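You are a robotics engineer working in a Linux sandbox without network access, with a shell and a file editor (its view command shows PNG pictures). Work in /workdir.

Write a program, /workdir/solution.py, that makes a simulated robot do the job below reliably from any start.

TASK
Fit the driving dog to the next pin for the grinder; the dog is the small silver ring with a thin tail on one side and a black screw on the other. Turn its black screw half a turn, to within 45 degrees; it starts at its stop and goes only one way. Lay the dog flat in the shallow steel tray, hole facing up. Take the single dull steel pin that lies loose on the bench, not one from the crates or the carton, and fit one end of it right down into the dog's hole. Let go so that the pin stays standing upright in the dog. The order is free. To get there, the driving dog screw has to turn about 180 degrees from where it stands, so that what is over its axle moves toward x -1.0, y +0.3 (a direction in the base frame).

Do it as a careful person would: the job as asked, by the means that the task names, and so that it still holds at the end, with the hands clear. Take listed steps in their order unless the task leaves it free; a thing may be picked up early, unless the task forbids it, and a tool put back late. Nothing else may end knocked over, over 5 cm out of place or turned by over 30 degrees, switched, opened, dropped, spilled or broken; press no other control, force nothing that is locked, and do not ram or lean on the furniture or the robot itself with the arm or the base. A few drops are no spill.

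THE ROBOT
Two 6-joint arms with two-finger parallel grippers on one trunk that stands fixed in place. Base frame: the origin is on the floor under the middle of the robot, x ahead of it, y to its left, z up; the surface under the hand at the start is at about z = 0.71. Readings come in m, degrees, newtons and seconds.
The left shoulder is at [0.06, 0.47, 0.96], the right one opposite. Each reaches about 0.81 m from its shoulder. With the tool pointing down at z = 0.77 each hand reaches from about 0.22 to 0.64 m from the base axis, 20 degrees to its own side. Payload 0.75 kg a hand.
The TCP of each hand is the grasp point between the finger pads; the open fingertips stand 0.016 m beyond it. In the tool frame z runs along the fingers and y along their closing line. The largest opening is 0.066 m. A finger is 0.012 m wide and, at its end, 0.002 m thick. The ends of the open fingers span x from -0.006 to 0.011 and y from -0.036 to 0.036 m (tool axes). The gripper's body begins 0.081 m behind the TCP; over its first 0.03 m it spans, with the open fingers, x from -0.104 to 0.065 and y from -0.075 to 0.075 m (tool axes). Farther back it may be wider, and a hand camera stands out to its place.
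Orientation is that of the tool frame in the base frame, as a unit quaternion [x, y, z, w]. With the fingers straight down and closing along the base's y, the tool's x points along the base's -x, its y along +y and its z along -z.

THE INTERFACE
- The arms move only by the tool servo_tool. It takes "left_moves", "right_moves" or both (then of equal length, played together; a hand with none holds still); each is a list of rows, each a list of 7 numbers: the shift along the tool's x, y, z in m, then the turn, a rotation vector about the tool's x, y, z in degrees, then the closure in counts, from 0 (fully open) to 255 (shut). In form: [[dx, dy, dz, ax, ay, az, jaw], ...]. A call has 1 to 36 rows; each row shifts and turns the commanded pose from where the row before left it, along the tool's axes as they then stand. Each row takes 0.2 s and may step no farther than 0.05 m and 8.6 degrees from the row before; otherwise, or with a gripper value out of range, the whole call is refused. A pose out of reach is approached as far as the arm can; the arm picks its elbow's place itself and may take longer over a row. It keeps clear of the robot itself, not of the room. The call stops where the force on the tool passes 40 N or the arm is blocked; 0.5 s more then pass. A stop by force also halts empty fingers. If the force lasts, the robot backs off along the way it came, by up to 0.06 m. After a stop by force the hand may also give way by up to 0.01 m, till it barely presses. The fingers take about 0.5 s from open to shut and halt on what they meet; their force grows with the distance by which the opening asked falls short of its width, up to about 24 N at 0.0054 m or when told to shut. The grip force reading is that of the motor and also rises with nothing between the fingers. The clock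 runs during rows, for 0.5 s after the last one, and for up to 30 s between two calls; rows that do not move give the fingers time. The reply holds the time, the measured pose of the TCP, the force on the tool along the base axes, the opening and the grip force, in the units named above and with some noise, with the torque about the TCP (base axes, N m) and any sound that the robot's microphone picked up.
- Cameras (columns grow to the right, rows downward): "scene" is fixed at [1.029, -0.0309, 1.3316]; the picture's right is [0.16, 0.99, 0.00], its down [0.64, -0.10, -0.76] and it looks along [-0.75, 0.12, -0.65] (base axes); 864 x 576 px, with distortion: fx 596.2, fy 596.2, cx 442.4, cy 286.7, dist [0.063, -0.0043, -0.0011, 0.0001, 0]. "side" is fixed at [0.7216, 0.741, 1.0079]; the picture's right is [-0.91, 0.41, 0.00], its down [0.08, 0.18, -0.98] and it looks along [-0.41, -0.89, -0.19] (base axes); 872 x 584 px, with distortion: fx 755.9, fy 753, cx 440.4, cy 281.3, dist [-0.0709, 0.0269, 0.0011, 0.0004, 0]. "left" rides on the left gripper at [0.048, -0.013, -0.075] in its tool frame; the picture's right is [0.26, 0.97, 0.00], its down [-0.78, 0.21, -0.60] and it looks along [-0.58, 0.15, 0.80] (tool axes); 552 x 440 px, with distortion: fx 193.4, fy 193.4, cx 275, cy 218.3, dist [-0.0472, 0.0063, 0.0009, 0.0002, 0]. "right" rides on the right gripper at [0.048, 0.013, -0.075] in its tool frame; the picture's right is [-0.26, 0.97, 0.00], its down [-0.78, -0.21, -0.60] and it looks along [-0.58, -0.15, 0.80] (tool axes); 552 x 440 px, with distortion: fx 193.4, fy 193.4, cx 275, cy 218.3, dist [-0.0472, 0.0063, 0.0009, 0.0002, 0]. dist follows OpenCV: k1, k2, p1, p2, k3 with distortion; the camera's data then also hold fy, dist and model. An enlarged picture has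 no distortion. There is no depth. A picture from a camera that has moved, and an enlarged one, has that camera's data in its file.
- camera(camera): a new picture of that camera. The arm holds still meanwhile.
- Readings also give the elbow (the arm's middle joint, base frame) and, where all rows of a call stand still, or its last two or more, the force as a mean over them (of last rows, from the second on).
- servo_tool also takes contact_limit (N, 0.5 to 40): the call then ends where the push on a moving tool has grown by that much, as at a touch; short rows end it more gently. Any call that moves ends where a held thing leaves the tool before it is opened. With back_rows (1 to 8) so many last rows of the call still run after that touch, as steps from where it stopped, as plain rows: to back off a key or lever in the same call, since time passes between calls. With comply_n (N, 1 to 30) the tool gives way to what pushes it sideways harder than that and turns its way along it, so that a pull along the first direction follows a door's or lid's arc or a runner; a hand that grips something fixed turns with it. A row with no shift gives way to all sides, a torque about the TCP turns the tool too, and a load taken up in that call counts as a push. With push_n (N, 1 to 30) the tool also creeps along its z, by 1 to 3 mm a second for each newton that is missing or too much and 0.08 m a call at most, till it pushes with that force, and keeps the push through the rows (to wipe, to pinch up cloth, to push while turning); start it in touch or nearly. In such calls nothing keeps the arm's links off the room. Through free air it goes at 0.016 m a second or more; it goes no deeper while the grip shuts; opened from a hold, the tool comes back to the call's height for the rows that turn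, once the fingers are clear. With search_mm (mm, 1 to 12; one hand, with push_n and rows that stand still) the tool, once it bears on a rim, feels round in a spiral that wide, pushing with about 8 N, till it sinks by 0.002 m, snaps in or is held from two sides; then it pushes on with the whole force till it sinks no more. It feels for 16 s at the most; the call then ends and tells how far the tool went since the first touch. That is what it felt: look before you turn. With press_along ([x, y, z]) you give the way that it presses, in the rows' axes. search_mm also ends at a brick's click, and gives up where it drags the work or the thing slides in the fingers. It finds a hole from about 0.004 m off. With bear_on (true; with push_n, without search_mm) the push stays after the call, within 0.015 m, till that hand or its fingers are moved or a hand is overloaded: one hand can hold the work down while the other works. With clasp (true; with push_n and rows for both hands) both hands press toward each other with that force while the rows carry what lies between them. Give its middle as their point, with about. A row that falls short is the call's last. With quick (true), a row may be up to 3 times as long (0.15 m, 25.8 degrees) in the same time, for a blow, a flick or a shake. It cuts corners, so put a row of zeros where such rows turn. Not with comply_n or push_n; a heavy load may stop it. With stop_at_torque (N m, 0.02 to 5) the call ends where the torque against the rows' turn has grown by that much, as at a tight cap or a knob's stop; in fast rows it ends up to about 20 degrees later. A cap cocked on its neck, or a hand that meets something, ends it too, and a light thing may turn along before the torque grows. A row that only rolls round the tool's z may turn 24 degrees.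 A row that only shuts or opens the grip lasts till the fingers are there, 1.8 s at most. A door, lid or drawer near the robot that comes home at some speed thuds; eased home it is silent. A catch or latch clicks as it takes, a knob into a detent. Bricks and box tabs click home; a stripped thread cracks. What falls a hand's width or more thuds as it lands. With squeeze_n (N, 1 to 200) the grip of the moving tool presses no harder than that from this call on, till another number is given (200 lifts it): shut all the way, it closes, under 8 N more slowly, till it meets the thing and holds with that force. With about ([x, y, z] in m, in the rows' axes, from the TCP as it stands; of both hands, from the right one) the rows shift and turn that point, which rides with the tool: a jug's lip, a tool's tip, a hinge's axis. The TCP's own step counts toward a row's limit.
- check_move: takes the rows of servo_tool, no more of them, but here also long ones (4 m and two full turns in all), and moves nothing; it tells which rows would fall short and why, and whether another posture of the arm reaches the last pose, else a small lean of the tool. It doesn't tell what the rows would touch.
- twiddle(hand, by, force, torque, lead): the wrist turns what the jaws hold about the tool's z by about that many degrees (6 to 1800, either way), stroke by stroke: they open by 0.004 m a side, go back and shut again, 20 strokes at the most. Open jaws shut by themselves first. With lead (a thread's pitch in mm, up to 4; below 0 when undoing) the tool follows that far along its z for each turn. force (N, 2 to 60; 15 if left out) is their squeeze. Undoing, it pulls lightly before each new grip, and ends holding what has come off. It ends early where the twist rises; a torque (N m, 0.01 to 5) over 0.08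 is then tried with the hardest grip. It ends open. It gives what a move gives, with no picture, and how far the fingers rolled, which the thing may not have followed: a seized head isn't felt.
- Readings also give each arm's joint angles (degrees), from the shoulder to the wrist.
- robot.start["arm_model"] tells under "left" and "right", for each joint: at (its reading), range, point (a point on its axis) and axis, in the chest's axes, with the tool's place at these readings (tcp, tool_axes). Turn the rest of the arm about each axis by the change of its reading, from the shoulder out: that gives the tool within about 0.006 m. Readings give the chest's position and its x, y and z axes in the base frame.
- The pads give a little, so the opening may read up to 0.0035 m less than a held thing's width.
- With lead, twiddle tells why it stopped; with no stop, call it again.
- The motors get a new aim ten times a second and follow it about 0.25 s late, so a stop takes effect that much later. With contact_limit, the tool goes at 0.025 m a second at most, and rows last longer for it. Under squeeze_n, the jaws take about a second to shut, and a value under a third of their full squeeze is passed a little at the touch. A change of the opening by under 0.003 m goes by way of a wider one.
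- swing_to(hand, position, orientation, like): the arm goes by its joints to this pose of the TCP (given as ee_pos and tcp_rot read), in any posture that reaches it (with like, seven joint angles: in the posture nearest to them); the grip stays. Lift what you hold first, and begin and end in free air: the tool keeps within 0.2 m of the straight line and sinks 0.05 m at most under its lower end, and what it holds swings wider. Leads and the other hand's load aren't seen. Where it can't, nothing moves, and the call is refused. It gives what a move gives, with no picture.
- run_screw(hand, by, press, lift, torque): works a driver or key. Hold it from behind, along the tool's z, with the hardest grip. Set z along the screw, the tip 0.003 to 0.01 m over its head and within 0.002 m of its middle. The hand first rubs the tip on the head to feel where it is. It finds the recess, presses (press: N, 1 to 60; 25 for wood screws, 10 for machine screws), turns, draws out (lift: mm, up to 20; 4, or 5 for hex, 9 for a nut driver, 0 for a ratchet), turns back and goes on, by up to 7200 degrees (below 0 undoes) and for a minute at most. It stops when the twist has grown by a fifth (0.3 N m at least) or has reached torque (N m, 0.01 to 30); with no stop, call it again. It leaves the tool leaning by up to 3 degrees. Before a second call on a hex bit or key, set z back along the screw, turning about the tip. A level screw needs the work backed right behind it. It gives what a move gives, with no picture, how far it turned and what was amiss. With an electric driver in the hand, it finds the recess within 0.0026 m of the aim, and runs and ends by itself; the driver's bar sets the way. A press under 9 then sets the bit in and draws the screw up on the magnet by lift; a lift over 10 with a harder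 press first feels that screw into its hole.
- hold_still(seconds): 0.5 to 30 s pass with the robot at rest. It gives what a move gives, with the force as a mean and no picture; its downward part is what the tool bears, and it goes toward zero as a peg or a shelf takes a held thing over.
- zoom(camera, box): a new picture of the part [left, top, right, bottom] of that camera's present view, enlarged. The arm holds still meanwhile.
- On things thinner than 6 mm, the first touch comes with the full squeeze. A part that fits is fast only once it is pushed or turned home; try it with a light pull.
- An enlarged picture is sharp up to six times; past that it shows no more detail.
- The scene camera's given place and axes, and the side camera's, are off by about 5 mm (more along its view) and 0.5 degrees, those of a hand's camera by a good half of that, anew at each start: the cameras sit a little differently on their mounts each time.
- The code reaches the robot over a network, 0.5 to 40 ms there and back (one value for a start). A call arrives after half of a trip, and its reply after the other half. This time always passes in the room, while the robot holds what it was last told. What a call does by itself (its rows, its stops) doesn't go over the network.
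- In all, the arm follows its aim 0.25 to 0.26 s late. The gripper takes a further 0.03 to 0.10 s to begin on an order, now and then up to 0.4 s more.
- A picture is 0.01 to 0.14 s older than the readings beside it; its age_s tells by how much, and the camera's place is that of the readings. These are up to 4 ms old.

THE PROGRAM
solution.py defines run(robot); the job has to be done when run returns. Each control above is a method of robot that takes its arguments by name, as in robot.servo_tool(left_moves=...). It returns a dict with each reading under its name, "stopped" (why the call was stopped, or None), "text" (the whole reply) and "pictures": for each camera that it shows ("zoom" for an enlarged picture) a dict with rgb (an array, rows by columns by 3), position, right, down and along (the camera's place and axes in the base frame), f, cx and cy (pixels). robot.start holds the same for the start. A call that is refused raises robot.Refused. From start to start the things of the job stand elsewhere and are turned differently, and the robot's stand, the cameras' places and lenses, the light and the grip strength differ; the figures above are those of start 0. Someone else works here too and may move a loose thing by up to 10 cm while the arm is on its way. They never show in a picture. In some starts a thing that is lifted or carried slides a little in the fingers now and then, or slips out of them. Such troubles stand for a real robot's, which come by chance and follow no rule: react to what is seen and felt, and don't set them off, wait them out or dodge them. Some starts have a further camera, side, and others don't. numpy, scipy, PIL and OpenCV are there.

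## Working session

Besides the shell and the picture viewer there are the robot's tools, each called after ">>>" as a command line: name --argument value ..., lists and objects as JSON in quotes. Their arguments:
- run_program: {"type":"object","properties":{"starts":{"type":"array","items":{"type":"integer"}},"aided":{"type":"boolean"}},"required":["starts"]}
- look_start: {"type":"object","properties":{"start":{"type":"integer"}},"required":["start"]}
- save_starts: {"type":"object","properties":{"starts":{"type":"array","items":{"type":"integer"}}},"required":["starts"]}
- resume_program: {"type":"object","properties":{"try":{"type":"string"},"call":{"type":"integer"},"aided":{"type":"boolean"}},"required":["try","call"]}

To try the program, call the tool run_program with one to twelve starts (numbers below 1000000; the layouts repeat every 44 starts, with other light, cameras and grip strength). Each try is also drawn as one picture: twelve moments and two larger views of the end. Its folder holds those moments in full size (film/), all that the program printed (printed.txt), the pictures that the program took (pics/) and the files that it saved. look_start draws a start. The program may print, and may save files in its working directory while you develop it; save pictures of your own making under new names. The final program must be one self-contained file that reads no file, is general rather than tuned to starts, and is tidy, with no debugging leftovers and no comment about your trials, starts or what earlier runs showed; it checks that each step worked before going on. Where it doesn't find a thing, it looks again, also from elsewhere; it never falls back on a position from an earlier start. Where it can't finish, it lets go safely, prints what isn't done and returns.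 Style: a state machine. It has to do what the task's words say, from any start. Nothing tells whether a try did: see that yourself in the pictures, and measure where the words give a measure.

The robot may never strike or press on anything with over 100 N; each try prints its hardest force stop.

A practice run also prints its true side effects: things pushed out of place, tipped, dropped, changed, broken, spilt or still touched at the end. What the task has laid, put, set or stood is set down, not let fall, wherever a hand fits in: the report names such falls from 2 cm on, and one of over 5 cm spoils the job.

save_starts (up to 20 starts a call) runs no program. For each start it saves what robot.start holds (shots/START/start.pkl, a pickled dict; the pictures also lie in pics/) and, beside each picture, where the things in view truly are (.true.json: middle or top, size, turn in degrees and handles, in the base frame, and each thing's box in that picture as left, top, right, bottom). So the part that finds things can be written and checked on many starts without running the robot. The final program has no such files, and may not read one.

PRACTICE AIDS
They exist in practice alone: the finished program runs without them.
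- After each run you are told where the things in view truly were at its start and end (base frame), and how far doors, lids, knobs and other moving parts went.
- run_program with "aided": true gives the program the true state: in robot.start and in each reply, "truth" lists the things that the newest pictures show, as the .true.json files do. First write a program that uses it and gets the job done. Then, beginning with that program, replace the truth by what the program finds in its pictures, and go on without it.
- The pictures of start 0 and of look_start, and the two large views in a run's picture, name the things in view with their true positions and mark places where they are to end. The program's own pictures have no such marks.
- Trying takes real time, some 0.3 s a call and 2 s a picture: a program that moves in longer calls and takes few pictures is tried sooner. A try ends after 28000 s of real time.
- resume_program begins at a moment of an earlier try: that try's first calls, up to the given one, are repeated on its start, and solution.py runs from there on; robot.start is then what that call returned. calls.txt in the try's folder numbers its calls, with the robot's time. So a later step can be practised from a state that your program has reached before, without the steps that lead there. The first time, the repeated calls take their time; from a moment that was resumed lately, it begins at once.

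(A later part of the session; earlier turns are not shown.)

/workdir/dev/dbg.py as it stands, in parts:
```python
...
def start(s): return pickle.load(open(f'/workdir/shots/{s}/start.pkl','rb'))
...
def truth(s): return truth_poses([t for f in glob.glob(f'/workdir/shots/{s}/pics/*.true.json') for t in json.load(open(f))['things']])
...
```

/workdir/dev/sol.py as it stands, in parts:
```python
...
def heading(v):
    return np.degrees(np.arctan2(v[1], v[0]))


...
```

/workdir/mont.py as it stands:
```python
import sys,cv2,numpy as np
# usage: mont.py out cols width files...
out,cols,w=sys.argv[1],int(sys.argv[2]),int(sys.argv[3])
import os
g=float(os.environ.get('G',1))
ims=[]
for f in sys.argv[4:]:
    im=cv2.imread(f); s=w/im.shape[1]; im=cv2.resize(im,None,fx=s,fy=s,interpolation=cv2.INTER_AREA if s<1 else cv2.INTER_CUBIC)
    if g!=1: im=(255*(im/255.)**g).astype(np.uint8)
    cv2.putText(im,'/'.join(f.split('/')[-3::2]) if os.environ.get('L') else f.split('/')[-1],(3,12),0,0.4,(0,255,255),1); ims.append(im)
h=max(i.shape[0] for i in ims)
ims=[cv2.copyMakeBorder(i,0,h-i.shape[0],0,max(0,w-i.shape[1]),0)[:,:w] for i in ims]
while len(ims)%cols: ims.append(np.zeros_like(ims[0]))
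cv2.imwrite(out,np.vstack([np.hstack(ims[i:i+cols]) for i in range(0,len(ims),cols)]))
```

```bash
cd /workdir/dev; cat arm.py; cat eyes.py; cat devtools.py
```

```text
from vision import *

# --------------------------------------------------------------------------- arms

BENCH = 0.71
WIDEST = 0.066


class Setback(Exception):
    """A step did not work out; the state machine takes stock and goes on from what it finds."""


class Arm:
    """Moves one soft arm. A joint sags under weight, slides when its aim leads by enough, and only creeps short of that."""

    LEAD = np.array([0.15, 1.1, 0.33, 0.15, 0.25, 0.08])
    CREEP = np.array([7, 45, 10, 15, 12, 60])

    def __init__(self, robot, side):
        self.robot, self.side = robot, side
        self.chain = Chain(robot.start["arm_model"][side], np.array(robot.start["chest position"]))
        self.trim = np.array([0.08, 0, 0, 0, 0, 0.05])
        self.jaw = 0
        self.load = self.grasp = None
        self.read(robot.start)
        self.mount = inv(self.pose) @ View.of(robot.start["pictures"][side]).frame
        self.anchor()

    @property
    def pose(self):
        return self.chain.forward(self.joints)

    @property
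    def held(self):
        return self.pose @ self.grasp

    def as_read(self, joints):
        return self.chain.forward(joints - self.chain.bias)

    def read(self, reply):
        joints = np.array(reply[self.side + "_joint angles"], float)[Chain.MOVING]
        J = self.chain.jacobian(joints)[:3]
        finer = 1000 * (reply[self.side + "_ee_pos"] - self.as_read(joints)[:3, 3])
        self.joints = joints + J.T @ np.linalg.solve(J @ J.T + np.eye(3), finer)
        self.opening = reply[self.side + "_opening"]
        self.reply = reply

    def slack(self, joints):
        """The aim at which the motors just carry the arm and its load at these joints."""
        T, places, axes = self.chain.frames(joints)
        elbow, hand, tip = (-np.cross(axes, p - places)[:, 2] for p in (places[2], apply(T, (-0.01, 0, -0.1)), T[:3, 3]))
        sag = elbow * (0, 1.7, 0, 0, 0, 0) + hand * (0, 2.5, 0.8, 4, 0.8, 0)
        return joints + self.trim - sag - tip * (0, 0.3, 0.25, 1, 0.6, 0) * (self.load.WEIGHT if self.load else 0)

    def anchor(self):
        """Rows only add to the commanded pose, so give it a known value."""
        self.aim = self.slack(self.joints)
        T = self.as_read(self.aim)
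        self.read(self.robot.swing_to(hand=self.side, position=T[:3, 3].tolist(),
                                      orientation=Rotation.from_matrix(T[:3, :3]).as_quat().tolist()))

    def play(self, stations, pace=1.0, **options):
        """Lead the aim through joint stations."""
        rows, last = [], self.as_read(self.aim)
        for station in stations:
            change = station - self.aim
            sweep = np.array([gap(self.as_read(self.aim + s * change), self.as_read(self.aim + (s + 0.2) * change))
                              for s in (0, 0.4, 0.8)]).max(axis=0) * 5
            count = int(max(sweep[0] / 0.03, sweep[1] / 6.5, abs(change).max() / 8) / pace) + 1
            for s in np.arange(1, count + 1) / count:
                here = self.as_read(self.aim + s * change)
                step, last = inv(last) @ here, here
                rows.append([float(v) for v in (*step[:3, 3], *rotvec(step))] + [self.jaw])
            self.aim = np.array(station)
        for first in range(0, len(rows), 36):
            self.read(self.robot.servo_tool(**{self.side + "_moves": rows[first:first + 36]}, **options))
            if self.reply["stopped"]:
                self.aim = self.joints.copy()
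                raise Setback(f"the {self.side} arm was stopped: {self.reply['stopped']}")

    def land(self, stations, pace=1.0, learn=True):
        """Go through joint stations, leading each joint by its friction, and rest at the last with slack joints."""
        aims, before = [], self.joints
        for station in stations:
            aims.append(self.slack(station) + self.LEAD * np.clip((station - before) / 0.08, -1, 1))
            before = station
        self.play(aims + [aims[-1]] * 2 + [self.slack(before)], pace)
        if learn:
            self.trim += np.clip(before - self.joints, -0.5, 0.5) * (0.1, 0.4, 0.2, 0.1, 0.15, 0.05)

    def line(self, T, pace=0.6, learn=True):
        start, joints, stations = self.pose, self.joints, []
        distance, degrees = gap(start, T)
        count = int(max(distance / 0.012, degrees / 4)) + 1
        for s in np.r_[[0.25] * int(distance > 0.004), 1:count + 1] / count:
            joints = self.chain.follow(blend(start, T, s), joints)
            stations.append(joints)
        if min(self.chain.room(q) for q in stations) < min(0, self.chain.room(self.joints)) - 0.1:
            raise Setback(f"the {self.side} arm can't reach")
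        self.land(stations, pace, learn)

    def settle(self, T, within=0.001, tries=4):
        for _ in range(tries):
            self.line(T)
            if gap(self.pose, T)[0] < within:
                break

    def set_opening(self, width, **options):
        self.jaw = int(np.clip(round(255 * (1 - width / WIDEST)), 0, 255))
        self.play([self.aim] * 3, **options)
from arm import *

# --------------------------------------------------------------------------- looking


class Calibration:
    """A Kalman filter over the joints' biases, the scene camera's error, the bench's height and what rests on it."""

    SLOTS = {"left": slice(0, 6), "right": slice(6, 12), "scene": slice(12, 18), "bench": slice(18, 19),
             "dog": slice(19, 22), "pin": slice(22, 25), "tray": slice(25, 28)}
    JOINT_DOUBT = [1.5, 0.8, 1.2, 2.5, 2.0, 2.5]

    def __init__(self, arms, scene):
        self.arms, self.scene = arms, scene
        self.doubt = np.diag(np.array(self.JOINT_DOUBT * 2 + [9] * 3 + [0.6] * 3 + [2] + [300] * 9) ** 2)
        self.bench = BENCH
        self.resting = {}
        for side, arm in arms.items():
            H = np.zeros((3, len(self.doubt)))
            H[:, self.SLOTS[side]] = arm.chain.jacobian(arm.joints)[:3]
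            self.absorb(H, np.zeros(3), 36 * np.eye(3))

    def absorb(self, H, miss, noise):
        gain = self.doubt @ H.T @ np.linalg.inv(H @ self.doubt @ H.T + noise)
        keep = np.eye(len(gain)) - gain @ H
        self.doubt = keep @ self.doubt @ keep.T + gain @ noise @ gain.T
        change = {name: (gain @ miss)[slot] for name, slot in self.SLOTS.items()}
        for side, arm in self.arms.items():
            arm.chain.bias += change[side]
        self.scene.frame = pose(change["scene"][:3] / 1000) @ turn(change["scene"][3:], self.scene.eye) @ self.scene.frame
        self.bench += change["bench"][0] / 1000
        for name, T in self.resting.items():
            x, y, yaw = change[name]
            self.resting[name] = pose(np.array([x, y, change["bench"][0]]) / 1000) @ T @ turn(yaw * EZ)

    def forget(self, model):
        slot = self.SLOTS[model.name]
        self.doubt[slot], self.doubt[:, slot] = 0, 0
        self.doubt[slot, slot] = 300 ** 2 * np.eye(3)
        self.resting.pop(model.name, None)

    def sight(self, camera, model, fit, floor):
        """Take in a sighting of a thing that lies flat, floor above the bench. False if it can't be lying so."""
        place = fit.pose[:3, 3]
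        noise = 4 * fit.covariance + np.diag([0.8] * 3 + [0.4] * 3) ** 2
        if model is PIN:
            noise[3:, 3:] += 1e4 * np.outer(fit.pose[:3, 0], fit.pose[:3, 0])
        H = np.zeros((6, len(self.doubt)))
        if camera == "scene":
            ray = 1000 * (place - self.scene.eye)
            H[:, self.SLOTS[camera]] = np.block([[np.eye(3), np.radians(np.cross(np.eye(3), ray).T)],
                                                 [np.zeros((3, 3)), np.eye(3)]])
        else:
            arm = self.arms[camera]
            ray = 1000 * (place - (arm.pose @ arm.mount)[:3, 3])
            H[:, self.SLOTS[camera]] = arm.chain.jacobian(arm.joints, place)
        noise[:3, :3] += 0.008 ** 2 * np.outer(ray, ray)
        H[[0, 1, 5], self.SLOTS[model.name]] = -np.eye(3)
        H[2, self.SLOTS["bench"]] = -1
        for _ in range(2):
            fresh = flat(place[0], place[1], self.bench + floor + model.REST, heading(fit.pose[:3, 0]))
            miss = offset(fit.pose, self.resting.setdefault(model.name, fresh))
            surprise = miss @ np.linalg.solve(H @ self.doubt @ H.T + noise, miss)
            trace("   sight", camera, model.name, miss, round(surprise, 1))
            if surprise < 30:
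                self.absorb(H, miss, noise)
                return True
            self.forget(model)
        return False


class Eyes:
    """Takes enlarged pictures and finds the things in them."""

    def __init__(self, robot, arms):
        self.robot, self.arms = robot, arms
        self.wide = {name: View.of(robot.start["pictures"][name]) for name in ("scene", "left", "right")}
        self.calibration = Calibration(arms, self.wide["scene"])

    def frame(self, camera):
        return self.arms[camera].pose @ self.arms[camera].mount if camera in self.arms else self.wide[camera].frame

    def zoom(self, camera, points, margin):
        """An enlarged picture of some points with a margin (m) round them."""
        wide = self.wide[camera]
        wide.frame = self.frame(camera)
        pixels = wide.project(points)
        pad = margin * wide.focus / max((points.mean(axis=0) - wide.eye) @ wide.frame[:3, 2], 0.03)
        low, high = np.clip([pixels.min(axis=0) - pad, pixels.max(axis=0) + pad], 0, wide.size)
        size = wide.size * np.clip(((high - low) / wide.size).max(), 1 / 7, 0.99)
        low = np.clip((low + high - size) / 2, 0, wide.size - size)
        reply = self.robot.zoom(camera=camera, box=[int(v) for v in (*low, *(low + size))])
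        view = View.of(reply["pictures"]["zoom"])
        view.frame = wide.frame
        view.screens = [solid.grown(0.0008).moved(arm.pose) for arm in self.arms.values()
                        for solid in Fingers(arm.opening).solids]
        view.truth = reply.get("truth")  # dev
        return view

    def fit_mount(self, arm):
        """Place a hand's camera by the fingertips in its picture."""
        fingers = Fingers(arm.opening)
        view = self.zoom(arm.side, apply(arm.pose, fingers.bounds), 0.012)
        view.screens = []
        fit = locate(view, fingers, arm.pose, (3, 3, 3, 0.3, 0.3, 0.3), 0.01)
        show("fingers", view, fingers, arm.pose, fit)
        if fit.quality > 0.5:
            arm.mount = inv(fit.pose) @ view.frame
        return fit.quality > 0.5
# development aids; stripped from the final program
import os as _os, pickle as _pickle
np.set_printoptions(precision=2, suppress=True, linewidth=200)
_out = None
_count = [0]


def trace(*a):
    global _out
    if _os.path.basename(_os.getcwd()) == "dev":
        return
    if _out is None:
        _out = open("out.txt", "w", buffering=1)
    print(*a, file=_out)


def truth_poses(things):
    T = {}
    things = {t["name"] + ("" if "centre" in t else "_top"): t for t in things or []}
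    if "driving dog" in things:
        t = things["driving dog"]
        T["dog"] = flat(*t["centre"], t["yaw"]) @ pose((0.0165, 0, 0))
    if "unground steel pin" in things:
        t = things["unground steel pin"]
        T["pin"] = flat(*t["centre"], t["yaw"])
    if "steel tray" in things:
        t = things["steel tray"]
        T["tray"] = flat(*t["centre"][:2], 0.735, t["yaw"])
    return T


def truth_text(things):
    return " ".join(f"{t['name'].split()[-1]}:{t.get('now', '')}" + (f"{t['centre']},y{t['yaw']},t{t['tilt']},{t['foot_top_z'][0]}" if "yaw" in t else "")
                    for t in things or [] if t["name"] in ("driving dog", "driving dog screw", "unground steel pin"))


def show(tag, view, model, guess, fit):
    _count[0] += 1
    _os.makedirs("v", exist_ok=True)
    name = f"v/{_count[0]:03d}_{tag.replace(' ', '_')}"
    trace(f"  [{_count[0]}] {tag} q={fit.quality:.2f} seen={fit.seen:.2f} off", offset(guess, fit.pose).round(1))
    im = (255 * (np.clip(view.image[..., ::-1], 0, 255) / 255.) ** 0.7).astype(np.uint8).copy()
    for p in view.outline(model, fit.pose)[1]:
        cv2.circle(im, tuple(int(x) for x in np.round(p * 16)), 14, (0, 0, 255), -1, cv2.LINE_AA, 4)
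    cv2.imwrite(name + ".jpg", im)
    _pickle.dump(dict(png=cv2.imencode(".png", view.image.astype(np.uint8))[1], frame=view.frame, focus=view.focus, centre=view.centre,
                      lens=view.lens, screens=[s.planes for s in view.screens], guess=guess, fit=tuple(fit),
                      truth=getattr(view, "truth", None)), open(name + ".pkl", "wb"))
```

```bash
cd /workdir/dev; cat exp2.py; cat exp1.py; cat t3.py; cat dbg.py
```

```text
def lowest(G, pts): return apply(G, pts)[:,2].min()
def run(robot):
    arms={s:Arm(robot,s) for s in ('left','right')}; E=Eyes(robot,arms); C=E.calibration
    A,B=arms['right'],arms['left']
    for a in (A,B): E.fit_mount(a)
    def tt(tag,a=A): trace(tag,'t',a.reply['time'],'open',a.opening,a.reply[a.side+'_grasp_force'],'F',a.reply[a.side+'_wrist_force'],truth_text(a.reply['truth']))
    def go(a,T):
        c=[q for q in a.chain.inverse(T) if a.chain.room(q)>1]; trace('go',a.chain.inverse(T)); a.land([min(c,key=lambda q:abs(q-a.joints).sum())],0.7)
    def look(a,m,G,rest=True,sp=(8,8,8,3,3,3)):
        if m is PIN: sp=sp[:3]+(.01,)+sp[4:]
        v=E.zoom(a.side,apply(G,m.bounds),0.012); f=locate(v,m,G,sp,0.02); show(a.side+' '+m.name,v,m,G,f)
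        rel=inv(a.pose)@f.pose
        if rest: C.sight(a.side,m,f,0); trace('bias',a.chain.bias)
        return a.pose@rel
    T=truth_poses(robot.start['truth'])
    for m in (DOG,TRAY,PIN):
        v=E.zoom('scene',apply(T[m.name],m.bounds),0.03); f=locate(v,m,T[m.name],(15,15,15,.7 if m is not PIN else .01,.7,3),0.03); show('scene '+m.name,v,m,T[m.name],f); C.sight('scene',m,f,0)
    D=C.resting['dog']
    go(B,pose(D[:3,3]+(-0.05,0.16,0.12))@turn(-60*EZ)@turn(160*EY)); look(B,DOG,D)
    P=C.resting['pin']@turn(180*EZ)
    # pin frame: +x is the end that goes in
    g=pose((0.008,0,0))@turn(180*EZ)@turn((180+30)*EY)@pose((-0.0025,0,-0.009)); g=raised(g,-0.006+0.001-lowest(g,Fingers.TIP))
    go(A,raised(P@g,0.07)); P=look(A,PIN,P@turn(180*EZ))@turn(180*EZ)
    A.set_opening(0.035)
    A.settle(raised(P@g,0.025)); look(A,PIN,P@turn(180*EZ)); P=C.resting['pin']@turn(180*EZ)
    A.settle(P@g); trace('miss',offset(A.pose,P@g)); tt('at')
    A.set_opening(0); tt('shut'); A.load=PIN; A.grasp=inv(A.pose)@P; look(A,PIN,P,False)
    E.zoom('scene',apply(P,PIN.bounds),0.0)
    A.line(raised(A.pose,0.13)); tt('lift');  look(A,PIN,A.held,False)
    D=C.resting['dog']
    def upright(top,az,h): return pose(top+(0,0,0.075+h))@turn(az*EZ)@turn(90*EY)
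    az=55+180
    go(A,upright(D[:3,3]+(0,0,0.007),az,0.04)@inv(A.grasp)); tt('over')
    A.settle(upright(D[:3,3]+(0,0,0.007),az,0.012)@inv(A.grasp)); tt('over')
    def measure(D):
        I=np.zeros((3,3));b=np.zeros(3); N=np.eye(3)*1e-3; Pn=A.held; N-=1e-3*np.outer(Pn[:3,0],Pn[:3,0])
        for cam in ('right','left'):
            v=E.zoom(cam,np.vstack([apply(D,DOG.bounds),apply(Pn,[(0.03,0,0),(0.075,0,0)])]),0.012)
            fp=locate(v,PIN,Pn,(5,5,5,.01,2,2),0.015); show(cam+' pin',v,PIN,Pn,fp)
            v.screens.append(PIN.solids[0].grown(0.0005).moved(fp.pose))
            fd=locate(v,DOG,D,(5,5,5,1,1,5),0.015); show(cam+' dog',v,DOG,D,fd)
            d=apply(fd.pose,(0,0,0.007))-apply(fp.pose,(0.075,0,0)); r=fd.pose[:3,3]-v.eye; L=np.linalg.norm(r); r/=L
            W=(np.eye(3)-np.outer(r,r))/(0.0001+L/v.focus[0])**2+np.outer(r,r)/(0.03*L)**2
            trace('    d',1000*d,'ray',r,L); I+=W;b+=W@d
            n=unit(np.cross(fp.pose[:3,0],fp.pose[:3,3]-v.eye)); N+=np.outer(n,n)
        d=np.linalg.solve(I,b); ax=np.linalg.eigh(N)[1][:,0]; ax*=-np.sign(ax[2]); trace('  fused',1000*d,'lean',np.degrees(ax[:2]),'believed',np.degrees(Pn[:2,0]))
        tip=apply(Pn,(0.075,0,0)); A.grasp=inv(A.pose)@swing(Pn[:3,0],ax,tip)@Pn
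        D=D.copy();D[:3,3]=tip+d-(0,0,0.007);return D
    def rep(tag): trace(tag,'tip',1000*(apply(A.held,(0.075,0,0))-D[:3,3]-(0,0,0.007)));tt('   ')
    def rep(tag): trace(tag,'tip',1000*(apply(A.held,(0.075,0,0))-D[:3,3]-(0,0,0.007)),A.opening,A.reply['right_grasp_force'],A.reply['right_wrist_force'],truth_text(A.reply['truth'])[10:])
    LOG=[]
    def tipof(): return apply(A.held,(0.075,0,0))
    def push(u,rows=1):
        q=A.joints.copy(); t=A.reply['time']; A.play([A.slack(A.joints)+u]*rows); LOG.append((q,u+A.trim,A.joints.copy(),A.reply['time']-t))
    def align(top):
        out=[]
        for k in range(25):
            tip=tipof(); J=A.chain.jacobian(A.joints,tip)[:3]
            e=1000*(top-tip); Pj=np.eye(3)[:2]-np.outer(J[:2,1]/J[2,1],EZ); e2=Pj@e
            out.append(np.linalg.norm(e2))
            if np.linalg.norm(e2)<0.2: break
            S=A.LEAD*(1,0,1,0,0.7,0)
            u=np.linalg.pinv(Pj@J*S/A.CREEP)@e2; dur=np.clip(abs(u).max(),0.7,2.5); u=u/dur; u/=max(1,abs(u).max())
            A.trim+=0.06*u*S
            push(u*S,int((dur-0.5)/0.2+0.5))
        trace('  al',np.array(out).round(1),A.trim)
    def seat(top):
        out=[]
        for k in range(20):
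            h=tipof()[2]-top[2]
            if h<-0.0135: break
            w=0.001*np.array([np.cos(2.4*k),np.sin(2.4*k),0])
            A.line(upright(top+w,az,h-0.003)@inv(A.grasp),learn=False)
            trace('     seat',1000*(tipof()-top),truth_text(A.reply['truth'])[-55:])
    for off in ((0,0),(0,0),(-0.0004,0.0004),(0.0004,0.0004),(0.0004,-0.0004),(-0.0004,-0.0004)):
        D=measure(D); top=D[:3,3]+(*off,0.007); trace('D',1000*D[:3,3],off)
        A.settle(upright(top+(0.0007,0.0007,0),az,0.004)@inv(A.grasp),0.0015)
        align(top)
        h=tipof()[2]-top[2]
        push(np.array([0,1.1+(1000*h+2)/10,0,0,0,0]),4); rep('plunge %.1f'%(1000*h))
        if tipof()[2]-top[2]<-0.0008: seat(top)
        E.zoom('left',apply(D,DOG.bounds),0.005)
        A.line(raised(A.pose,0.02));rep('up')
        A.settle(upright(top,az,0.014)@inv(A.grasp),0.002)
    _pickle.dump(LOG,open('log.pkl','wb'))
def dog_grasp(tilt, az=0):
    return turn(az*EZ) @ turn((180 - tilt) * EY)
def lowest(G, pts): return apply(G, pts)[:,2].min()
def run(robot):
    arms={s:Arm(robot,s) for s in ('left','right')}; E=Eyes(robot,arms); C=E.calibration
    A,B=arms['right'],arms['left']
    for a in (A,B): E.fit_mount(a)
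    def tt(tag,a=A): trace(tag,'t',a.reply['time'],'open',a.opening,a.reply[a.side+'_grasp_force'],'F',a.reply[a.side+'_wrist_force'],a.reply[a.side+'_torque'],truth_text(a.reply['truth']))
    def go(a,T):
        c=[q for q in a.chain.inverse(T) if a.chain.room(q)>1]; a.land([min(c,key=lambda q:abs(q-a.joints).sum())])
    def look(a,m,G,rest=True,sp=(8,8,8,3,3,3)):
        if m is PIN: sp=sp[:3]+(.01,)+sp[4:]
        v=E.zoom(a.side,apply(G,m.bounds),0.012); f=locate(v,m,G,sp,0.02); show(a.side+' '+m.name,v,m,G,f)
        rel=inv(a.pose)@f.pose
        if rest: C.sight(a.side,m,f,0); trace('bias',a.chain.bias)
        return a.pose@rel
    T=truth_poses(robot.start['truth'])
    for m in (DOG,TRAY):
        v=E.zoom('scene',apply(T[m.name],m.bounds),0.03); f=locate(v,m,T[m.name],(15,15,15,.7,.7,3),0.03); show('scene '+m.name,v,m,T[m.name],f); C.sight('scene',m,f,0)
    go(B,pose((0.35,0.3,0.95))@turn(180*EY))
    D=C.resting['dog']
    g=dog_grasp(40)@pose((-0.0025,0,-0.009)); g=raised(g,-0.007+0.0015-lowest(g,Fingers.TIP))
    go(A,raised(D@g,0.07)); D=look(A,DOG,D)
    A.set_opening(0.05)
    A.settle(raised(D@g,0.025)); D=look(A,DOG,D)
    A.settle(D@g); trace('miss',offset(A.pose,D@g),A.lag); D=look(A,DOG,D,False); tt('at')
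    A.set_opening(0); tt('shut'); D=look(A,DOG,D,False); A.grasp=inv(A.pose)@D
    E.zoom('scene',apply(D,DOG.bounds),0.02)
    A.line(raised(A.pose,0.05)); tt('lift');  D=look(A,DOG,A.held,False); A.grasp=inv(A.pose)@D
    M=flat(0.42,0,0.80,90)@turn(-25*EY)
    go(A,M@inv(A.grasp)); D=look(A,DOG,A.held,False); A.grasp=inv(A.pose)@D
    def head(D,roll,back=0): return D@pose((0.0245+0.016+back,0,0))@turn(-90*EY)@turn((180+roll)*EZ)@pose((-0.0028,0,0))
    go(B,raised(head(D,-90,0.06),0.05)); B.line(head(D,-90,0.05)); trace(A.joints,B.joints)
    D=look(B,DOG,A.held,False)
    B.set_opening(0.035)
    B.settle(head(D,-90,0.018)); D=look(B,DOG,D,False);tt('near',B)
    B.settle(head(D,-90)); D=look(B,DOG,D,False);tt('at',B); trace(offset(B.pose,head(D,-90)),B.reply['text'][-300:])
    B.settle(head(D,-90),0.0005)
    E.zoom('scene',apply(D,DOG.bounds),0.02)
    B.set_opening(0);tt('shut',B)
    B.grasp=inv(B.pose)@D
    for roll in (-45,0,45,90):
        B.line(head(D,roll),learn=False);tt(f'roll{roll}',B); A.read(B.reply); look(B,DOG,D,False)
        E.zoom('scene',apply(D,DOG.bounds),0.02)
    B.set_opening(0.035);tt('open',B)
    B.line(head(D,90,0.05));tt('back',B)
    look(A,DOG,A.held,False)
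from dbg import *
import sys
cv2.setNumThreads(1)
for s in range(int(sys.argv[1]),48,2):
    v=View.of(start(s)['pictures']['scene']);tr=truth(s);out=f'{s:2d}'
    for m in (DOG,PIN,TRAY):
        t0=time.time()
        z=0.71+m.REST
        f=v.flattened(DOWNWARD,np.array([0.47,0,z]),(0.42,0.62),0.0015)
        G=[flat(x,y,z,a) for x in (0.27,0.47,0.67) for y in (-0.4,-0.2,0,0.2,0.4) for a in np.arange(0,m.period,m.yaw_step)]
        R=search(f,m,G,0.1,2000,0.8)
        good=[r for r in R if np.linalg.norm((r[1]-tr[m.name])[:3,3])<0.03]
        bad=[r for r in R if np.linalg.norm((r[1]-tr[m.name])[:3,3])>=0.05]
        if good:
            g=good[0];e=(heading(g[1][:3,0])-heading(tr[m.name][:3,0])+m.period/2)%m.period-m.period/2
            out+=f' | {m.name} {g[0]:.2f} vs {bad[0][0]:.2f} {"!!" if g[0]<bad[0][0] else "  "} d={np.linalg.norm((g[1]-tr[m.name])[:3,3])*1000:2.0f} a={e:4.0f}'
        else: out+=f' | {m.name} none'
    print(out,f'{time.time()-t0:.1f}s',flush=True)
from vision import *
import pickle,json,glob,time
np.set_printoptions(precision=2,suppress=True,linewidth=200)
def start(s): return pickle.load(open(f'/workdir/shots/{s}/start.pkl','rb'))
def truth_poses(things):
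    T={}
    for t in things:
        if 'centre' not in t: continue
        if t['name']=='driving dog': T['dog']=flat(*t['centre'],t['yaw'])@pose((0.0165,0,0))
        if t['name']=='unground steel pin': T['pin']=flat(*t['centre'],t['yaw'])
        if t['name']=='steel tray': T['tray']=flat(*t['centre'][:2],0.735,t['yaw'])
    return T
def truth(s): return truth_poses([t for f in glob.glob(f'/workdir/shots/{s}/pics/*.true.json') for t in json.load(open(f))['things']])
def draw(view,items,scale=1,g=0.7,text=''):
    im=(255*(np.clip(view.image[...,::-1],0,255)/255.)**g).astype(np.uint8)
    im=cv2.resize(im,None,fx=scale,fy=scale,interpolation=cv2.INTER_CUBIC)
    for k,(m,T) in enumerate(items):
        for p in view.outline(m,T)[1]:
            cv2.circle(im,tuple(np.round(((p+.5)*scale-.5)*16).astype(int)),14,[(0,0,255),(0,255,0),(255,100,0),(0,255,255)][k%4],-1,cv2.LINE_AA,4)
    cv2.putText(im,text,(3,14),0,0.5,(0,255,255),1)
    return im
def sheet(ims,cols,name='a',w=None):
    if w: ims=[cv2.resize(i,None,fx=w/i.shape[1],fy=w/i.shape[1],interpolation=cv2.INTER_AREA) for i in ims]
    h=max(i.shape[0] for i in ims);w=max(i.shape[1] for i in ims)
    ims=[cv2.copyMakeBorder(i,0,h-i.shape[0],0,w-i.shape[1],0) for i in ims]
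    while len(ims)%cols: ims.append(np.zeros_like(ims[0]))
    cv2.imwrite(f'/workdir/pics/{name}.png',np.vstack([np.hstack(ims[i:i+cols]) for i in range(0,len(ims),cols)]))
def pic(path):
    p=json.load(open(path[:-4]+'.json'));p['rgb']=cv2.imread(path)[...,::-1];return View.of(p)
def crop(v,m,T,im,scale,mar=15):
    P=v.outline(m,T)[1];a=np.maximum(P.min(0)-mar,0)*scale;b=(P.max(0)+mar)*scale
    return im[int(a[1]):int(b[1]),int(a[0]):int(b[0])]
def shape_fit(make,p0,sig,items,spread,widths=(5,4,3,2,1.5,1,1,1)):
    """items: (view, pose, group, arg); one 6-dof correction a group"""
    p=np.array(p0,float);G=sorted({i[2] for i in items});D={g:np.zeros(6) for g in G};n=len(p)
    mk=lambda d: pose(d[:3]/1000)@turn(d[3:])
    for w in widths:
        N=n+6*len(G);H=np.diag(np.r_[1/np.array(sig,float)**2,np.tile(1/np.array(spread,float)**2,len(G))]);b=-H@np.r_[p-p0,np.concatenate([D[g] for g in G])];Q=[]
        for v,T0,g,arg in items:
            T=T0@mk(D[g]);m=make(p,arg);eye=apply(inv(T),v.eye);E=m.edges(eye)[:,:3]
            pts,px,nr,_=v.outline(m,T);idx=[np.argmin(((E-x)**2).sum(1)) for x in pts]
            where,sure=v.crossings(px,nr,int(2.5*w+1),1.8 if w>2 else 1.0)
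            pull=sure*np.exp(-.5*(where/w)**2);Q.append(pull.max(1).mean());pull=pull**2/((pull**2).sum(1,keepdims=True)+.08)
            J=np.zeros((len(pts),N))
            for k in range(n):
                q=p.copy();q[k]+=.02;J[:,k]=((v.project(apply(T,make(q,arg).edges(eye)[idx,:3]))-px)*nr).sum(1)/.02
            for k in range(6):
                J[:,n+6*G.index(g)+k]=((v.project(apply(T0@mk(D[g]+.05*np.eye(6)[k]),pts))-px)*nr).sum(1)/.05
            H+=(J.T*pull.sum(1))@J;b+=J.T@(pull*where).sum(1)
        s=np.linalg.solve(H,b);p+=s[:n]
        for i,g in enumerate(G): D[g]+=s[n+6*i:n+6*i+6]
    print('p',p,'\nsd',np.sqrt(np.diag(np.linalg.inv(H)))[:n]*.4,'Q',np.mean(Q))
    return p,D
```

View /workdir/start0/pics/000_scene.png

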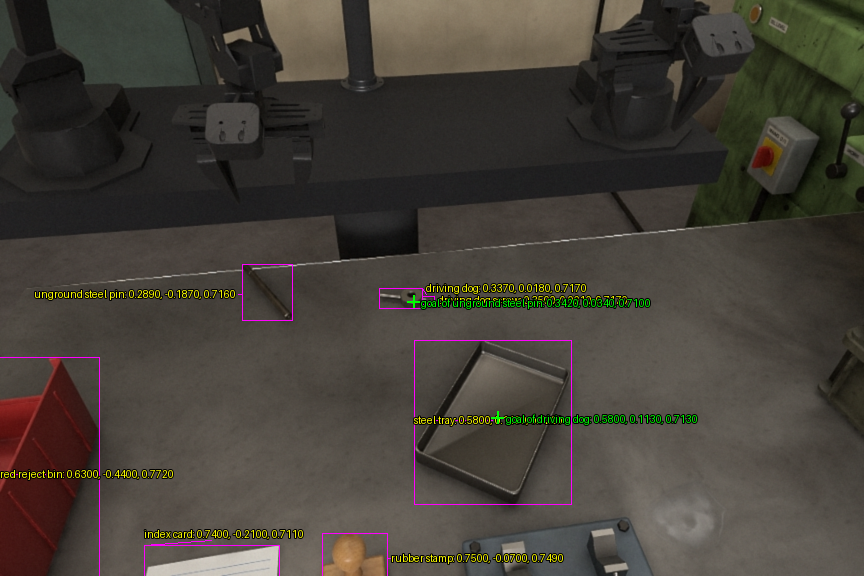

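```bash
cd /workdir; ls; ls shots/1 shots/1/pics; python3 mont.py pics/a.png 3 520 shots/{1,3,4,5,9,14,18,23,33}/pics/*scene.png; python3 -c "
import json
d=json.load(open('shots/1/pics/000_scene.true.json'))
for t in d['things']: print({k:v for k,v in t.items() if k not in ('box',)})
"
```

```text
dev
mont.py
pics
runs
shots
solution.py
start0
tools_list.py
shots/1:
pics
start.pkl

shots/1/pics:
000_left.json
000_left.png
000_left.true.json
000_right.json
000_right.png
000_right.true.json
000_scene.json
000_scene.png
000_scene.true.json
000_side.json
000_side.png
000_side.true.json
{'name': 'driving dog screw', 'centre': [0.475, -0.082, 0.717], 'handles': [[0.475, -0.081, 0.717]], 'moves': 'turns', 'axis': [0.17, -0.99, 0.0], 'pivot': [0.475, -0.082, 0.717], 'now': 0.0, 'shut_open': [0.0, 450.0]}
{'name': 'driving dog', 'centre': [0.483, -0.126, 0.717], 'size': [0.067, 0.034, 0.014], 'yaw': 100.0, 'tilt': 0, 'foot_top_z': [0.71, 0.724]}
{'name': 'steel tray', 'top': [0.621, -0.311, 0.713], 'size': [0.186, 0.116], 'yaw': -39.0}
{'name': 'unground steel pin', 'centre': [0.382, -0.31, 0.716], 'size': [0.15, 0.012, 0.012], 'yaw': -135.0, 'tilt': 0, 'foot_top_z': [0.71, 0.722]}
{'name': 'driving dog bore', 'top': [0.48, -0.11, 0.71], 'size': [0.013, 0.013], 'yaw': 80.0}
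{'name': 'steel tray', 'centre': [0.621, -0.311, 0.722], 'size': [0.2, 0.13, 0.025], 'yaw': -39.0, 'tilt': 0, 'foot_top_z': [0.71, 0.735]}
{'name': 'tool drawer', 'centre': [0.47, -0.259, 0.607], 'handles': [[0.307, -0.095, 0.635]], 'moves': 'slides', 'axis': [-0.71, 0.71, 0.0], 'now': 0.0, 'shut_open': [0.0, 0.3]}
{'name': 'red reject bin', 'centre': [0.417, -0.615, 0.772], 'size': [0.15, 0.235, 0.125], 'yaw': -135.0, 'tilt': 0, 'foot_top_z': [0.71, 0.835], 'handles': [[0.336, -0.534, 0.775]]}
{'name': 'index card', 'centre': [0.657, -0.53, 0.711], 'size': [0.127, 0.076, 0.002], 'yaw': -135.0, 'tilt': 0, 'foot_top_z': [0.71, 0.712]}
```

View /workdir/pics/a.png

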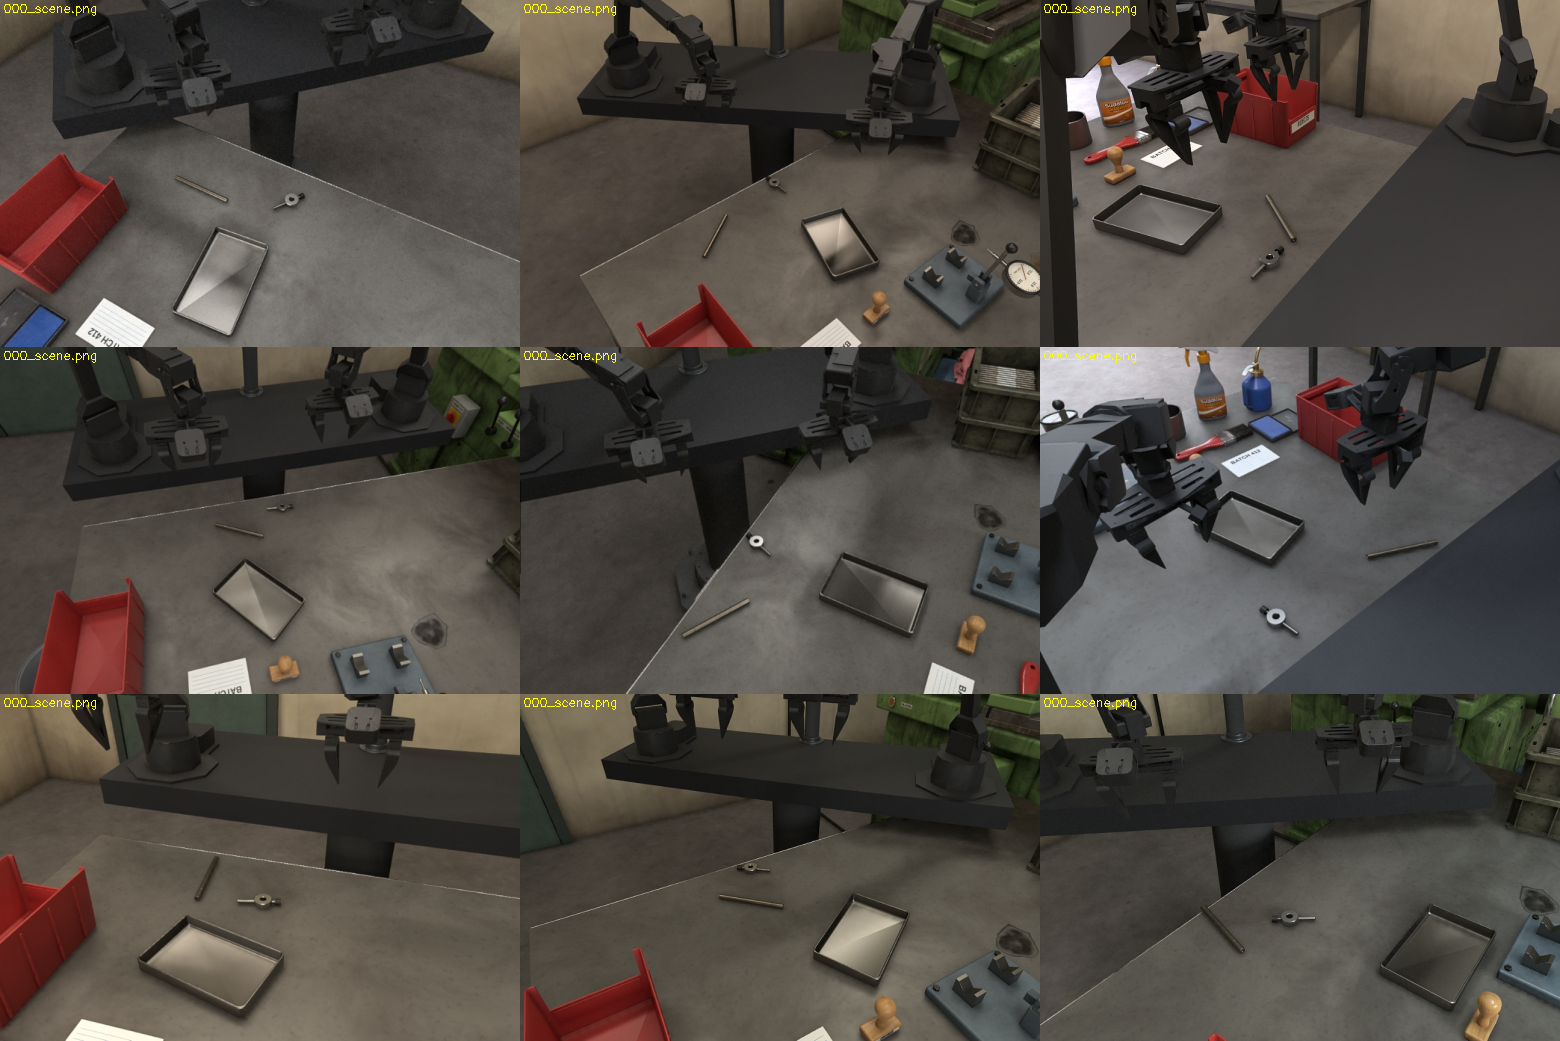

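```bash
cd /workdir/dev; python3 -c "
from dbg import *
for s in range(44):
    t=truth(s); st=start(s)
    print(s,*[f'{k}({T[0,3]:.2f},{T[1,3]:.2f},{heading(T[:3,0]):.0f})' for k,T in t.items()], 'L',np.round(st['left_ee_pos'],2),'R',np.round(st['right_ee_pos'],2))
"; python3 - <<'E'
import json,glob
seen={}
for f in glob.glob('/workdir/shots/0/pics/*.true.json'):
    for t in json.load(open(f))['things']:
        seen[t['name']]=t
for k,t in seen.items(): print(k,t.get('centre',t.get('top')),t.get('size'),t.get('foot_top_z'))
E
```

```text
0 dog(0.34,0.03,73) pin(0.29,-0.19,-151) tray(0.58,0.11,-35) L [0.43 0.3  1.02] R [ 0.4  -0.14  0.95]
1 dog(0.48,-0.11,100) pin(0.38,-0.31,-135) tray(0.62,-0.31,-39) L [0.35 0.06 0.98] R [ 0.38 -0.29  0.97]
2 dog(0.39,0.12,-134) pin(0.48,-0.08,18) tray(0.63,0.21,-139) L [0.4  0.24 0.99] R [ 0.28 -0.07  1.02]
3 dog(0.39,0.06,-132) pin(0.60,-0.07,170) tray(0.60,0.25,-152) L [0.48 0.32 0.94] R [ 0.4  -0.11  0.96]
4 dog(0.31,-0.02,-89) pin(0.37,-0.13,-36) tray(0.56,-0.00,-171) L [0.35 0.06 0.97] R [ 0.44 -0.25  0.92]
5 dog(0.28,-0.00,84) pin(0.34,-0.15,-120) tray(0.57,-0.14,-141) L [0.34 0.1  1.01] R [ 0.39 -0.23  1.02]
6 dog(0.31,-0.11,-102) pin(0.33,-0.26,59) tray(0.54,-0.03,130) L [ 0.29 -0.03  0.89] R [ 0.35 -0.37  1.01]
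7 dog(0.40,-0.00,45) pin(0.38,-0.18,44) tray(0.60,0.00,-107) L [0.33 0.13 1.02] R [ 0.33 -0.12  1.02]
8 dog(0.36,0.11,-96) pin(0.49,-0.03,-135) tray(0.60,0.17,155) L [0.42 0.27 0.97] R [ 0.34 -0.08  0.99]
9 dog(0.43,0.01,-157) pin(0.59,-0.12,-75) tray(0.64,0.21,-136) L [0.43 0.2  0.92] R [ 0.39 -0.16  0.94]
10 dog(0.27,0.05,76) pin(0.43,-0.18,-4) tray(0.52,0.03,91) L [0.46 0.31 1.  ] R [ 0.34 -0.1   0.99]
11 dog(0.40,-0.12,2) pin(0.33,-0.25,32) tray(0.54,-0.06,-172) L [0.42 0.01 0.89] R [ 0.4  -0.34  1.01]
12 dog(0.31,0.00,80) pin(0.24,-0.19,-97) tray(0.51,-0.03,175) L [0.38 0.18 0.98] R [ 0.33 -0.13  1.  ]
13 dog(0.44,0.05,57) pin(0.36,-0.15,100) tray(0.62,-0.17,-149) L [0.38 0.17 0.97] R [ 0.39 -0.16  0.95]
14 dog(0.32,0.14,9) pin(0.28,-0.15,-116) tray(0.54,0.04,17) L [0.38 0.26 0.93] R [ 0.29 -0.05  0.93]
15 dog(0.30,-0.08,-27) pin(0.36,-0.25,29) tray(0.50,-0.07,44) L [0.35 0.03 0.99] R [ 0.44 -0.39  0.95]
16 dog(0.33,-0.02,-90) pin(0.28,-0.18,-135) tray(0.50,-0.03,-159) L [0.35 0.07 0.96] R [ 0.4  -0.34  1.02]
17 dog(0.29,-0.07,-102) pin(0.37,-0.15,11) tray(0.48,0.01,-173) L [0.35 0.01 0.95] R [ 0.37 -0.4   1.01]
18 dog(0.38,-0.15,103) pin(0.33,-0.28,6) tray(0.56,-0.18,76) L [ 0.29 -0.    0.95] R [ 0.44 -0.35  1.03]
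19 dog(0.31,0.09,87) pin(0.43,-0.16,80) tray(0.55,0.06,-48) L [0.42 0.26 0.97] R [ 0.29 -0.05  0.99]
20 dog(0.29,-0.04,-32) pin(0.37,-0.14,-131) tray(0.57,0.08,-110) L [0.4  0.11 0.96] R [ 0.37 -0.2   0.94]
21 dog(0.43,0.06,105) pin(0.30,-0.08,93) tray(0.53,-0.19,-134) L [0.38 0.16 0.94] R [ 0.4  -0.12  0.93]
22 dog(0.30,-0.03,-35) pin(0.30,-0.11,-178) tray(0.61,0.07,114) L [0.34 0.11 1.01] R [ 0.45 -0.32  0.96]
23 dog(0.45,-0.01,-83) pin(0.56,0.04,92) tray(0.60,0.29,165) L [0.33 0.13 1.02] R [ 0.32 -0.14  1.01]
24 dog(0.39,-0.07,140) pin(0.39,-0.27,77) tray(0.59,-0.06,-150) L [0.35 0.05 1.  ] R [ 0.4  -0.28  0.97]
25 dog(0.53,-0.03,107) pin(0.37,-0.19,-8) tray(0.59,-0.27,-180) L [0.33 0.12 0.99] R [ 0.43 -0.24  0.96]
26 dog(0.41,0.03,57) pin(0.33,-0.22,99) tray(0.58,-0.01,164) L [0.45 0.25 0.97] R [ 0.34 -0.11  0.98]
27 dog(0.32,-0.14,-13) pin(0.41,-0.23,104) tray(0.56,-0.15,-179) L [ 0.29 -0.01  0.92] R [ 0.42 -0.37  0.93]
28 dog(0.37,0.03,104) pin(0.33,-0.13,39) tray(0.55,-0.01,-112) L [0.47 0.3  0.96] R [ 0.39 -0.15  0.94]
29 dog(0.28,0.03,7) pin(0.34,-0.17,-84) tray(0.49,-0.05,145) L [0.38 0.18 0.97] R [ 0.39 -0.16  0.94]
30 dog(0.40,0.05,-168) pin(0.50,-0.15,7) tray(0.65,0.07,122) L [0.43 0.19 0.93] R [ 0.4  -0.11  0.95]
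31 dog(0.44,0.06,-88) pin(0.35,-0.11,77) tray(0.55,-0.12,137) L [0.38 0.17 0.99] R [ 0.38 -0.18  0.99]
32 dog(0.44,0.08,152) pin(0.35,-0.10,-97) tray(0.63,0.14,36) L [0.46 0.32 0.98] R [ 0.28 -0.07  0.95]
33 dog(0.45,0.08,-96) pin(0.46,-0.05,30) tray(0.58,0.33,-45) L [0.4  0.21 0.96] R [ 0.39 -0.15  0.93]
34 dog(0.38,-0.03,127) pin(0.34,-0.13,158) tray(0.62,-0.09,-88) L [0.32 0.14 0.99] R [ 0.32 -0.15  1.01]
35 dog(0.27,-0.05,93) pin(0.29,-0.26,-170) tray(0.58,-0.05,-9) L [0.4  0.12 0.93] R [ 0.46 -0.29  0.93]
36 dog(0.29,-0.04,71) pin(0.43,-0.20,45) tray(0.56,0.03,-154) L [0.4  0.11 0.93] R [ 0.41 -0.24  0.93]
37 dog(0.32,0.09,55) pin(0.33,-0.13,-10) tray(0.58,-0.04,7) L [0.43 0.27 0.93] R [ 0.4  -0.12  0.95]
38 dog(0.42,0.05,82) pin(0.40,-0.12,-115) tray(0.59,0.07,135) L [0.37 0.19 0.98] R [ 0.28 -0.06  0.94]
39 dog(0.48,-0.09,58) pin(0.40,-0.27,72) tray(0.64,-0.07,160) L [0.41 0.06 0.94] R [ 0.49 -0.33  0.92]
40 dog(0.25,-0.05,-16) pin(0.38,-0.22,180) tray(0.49,-0.07,6) L [0.35 0.04 1.01] R [ 0.4  -0.31  0.97]
41 dog(0.45,0.04,71) pin(0.29,-0.19,62) tray(0.50,-0.18,36) L [0.42 0.22 0.97] R [ 0.37 -0.19  0.94]
42 dog(0.32,0.00,85) pin(0.32,-0.18,143) tray(0.56,-0.05,-5) L [0.33 0.12 1.  ] R [ 0.33 -0.14  1.01]
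43 dog(0.40,0.09,76) pin(0.29,-0.10,124) tray(0.55,0.07,15) L [0.36 0.28 0.97] R [ 0.34 -0.09  0.99]
driving dog screw [0.35, 0.061, 0.717] None None
driving dog [0.337, 0.018, 0.717] [0.067, 0.034, 0.014] [0.71, 0.724]
steel tray [0.58, 0.113, 0.722] [0.2, 0.13, 0.025] [0.71, 0.735]
unground steel pin [0.289, -0.187, 0.716] [0.15, 0.012, 0.012] [0.71, 0.722]
driving dog bore [0.342, 0.034, 0.71] [0.013, 0.013] None
rubber stamp [0.75, -0.07, 0.749] [0.062, 0.032, 0.078] [0.71, 0.788]
index card [0.74, -0.21, 0.711] [0.127, 0.076, 0.002] [0.71, 0.712]
red reject bin [0.63, -0.44, 0.772] [0.15, 0.235, 0.125] [0.71, 0.835]
```

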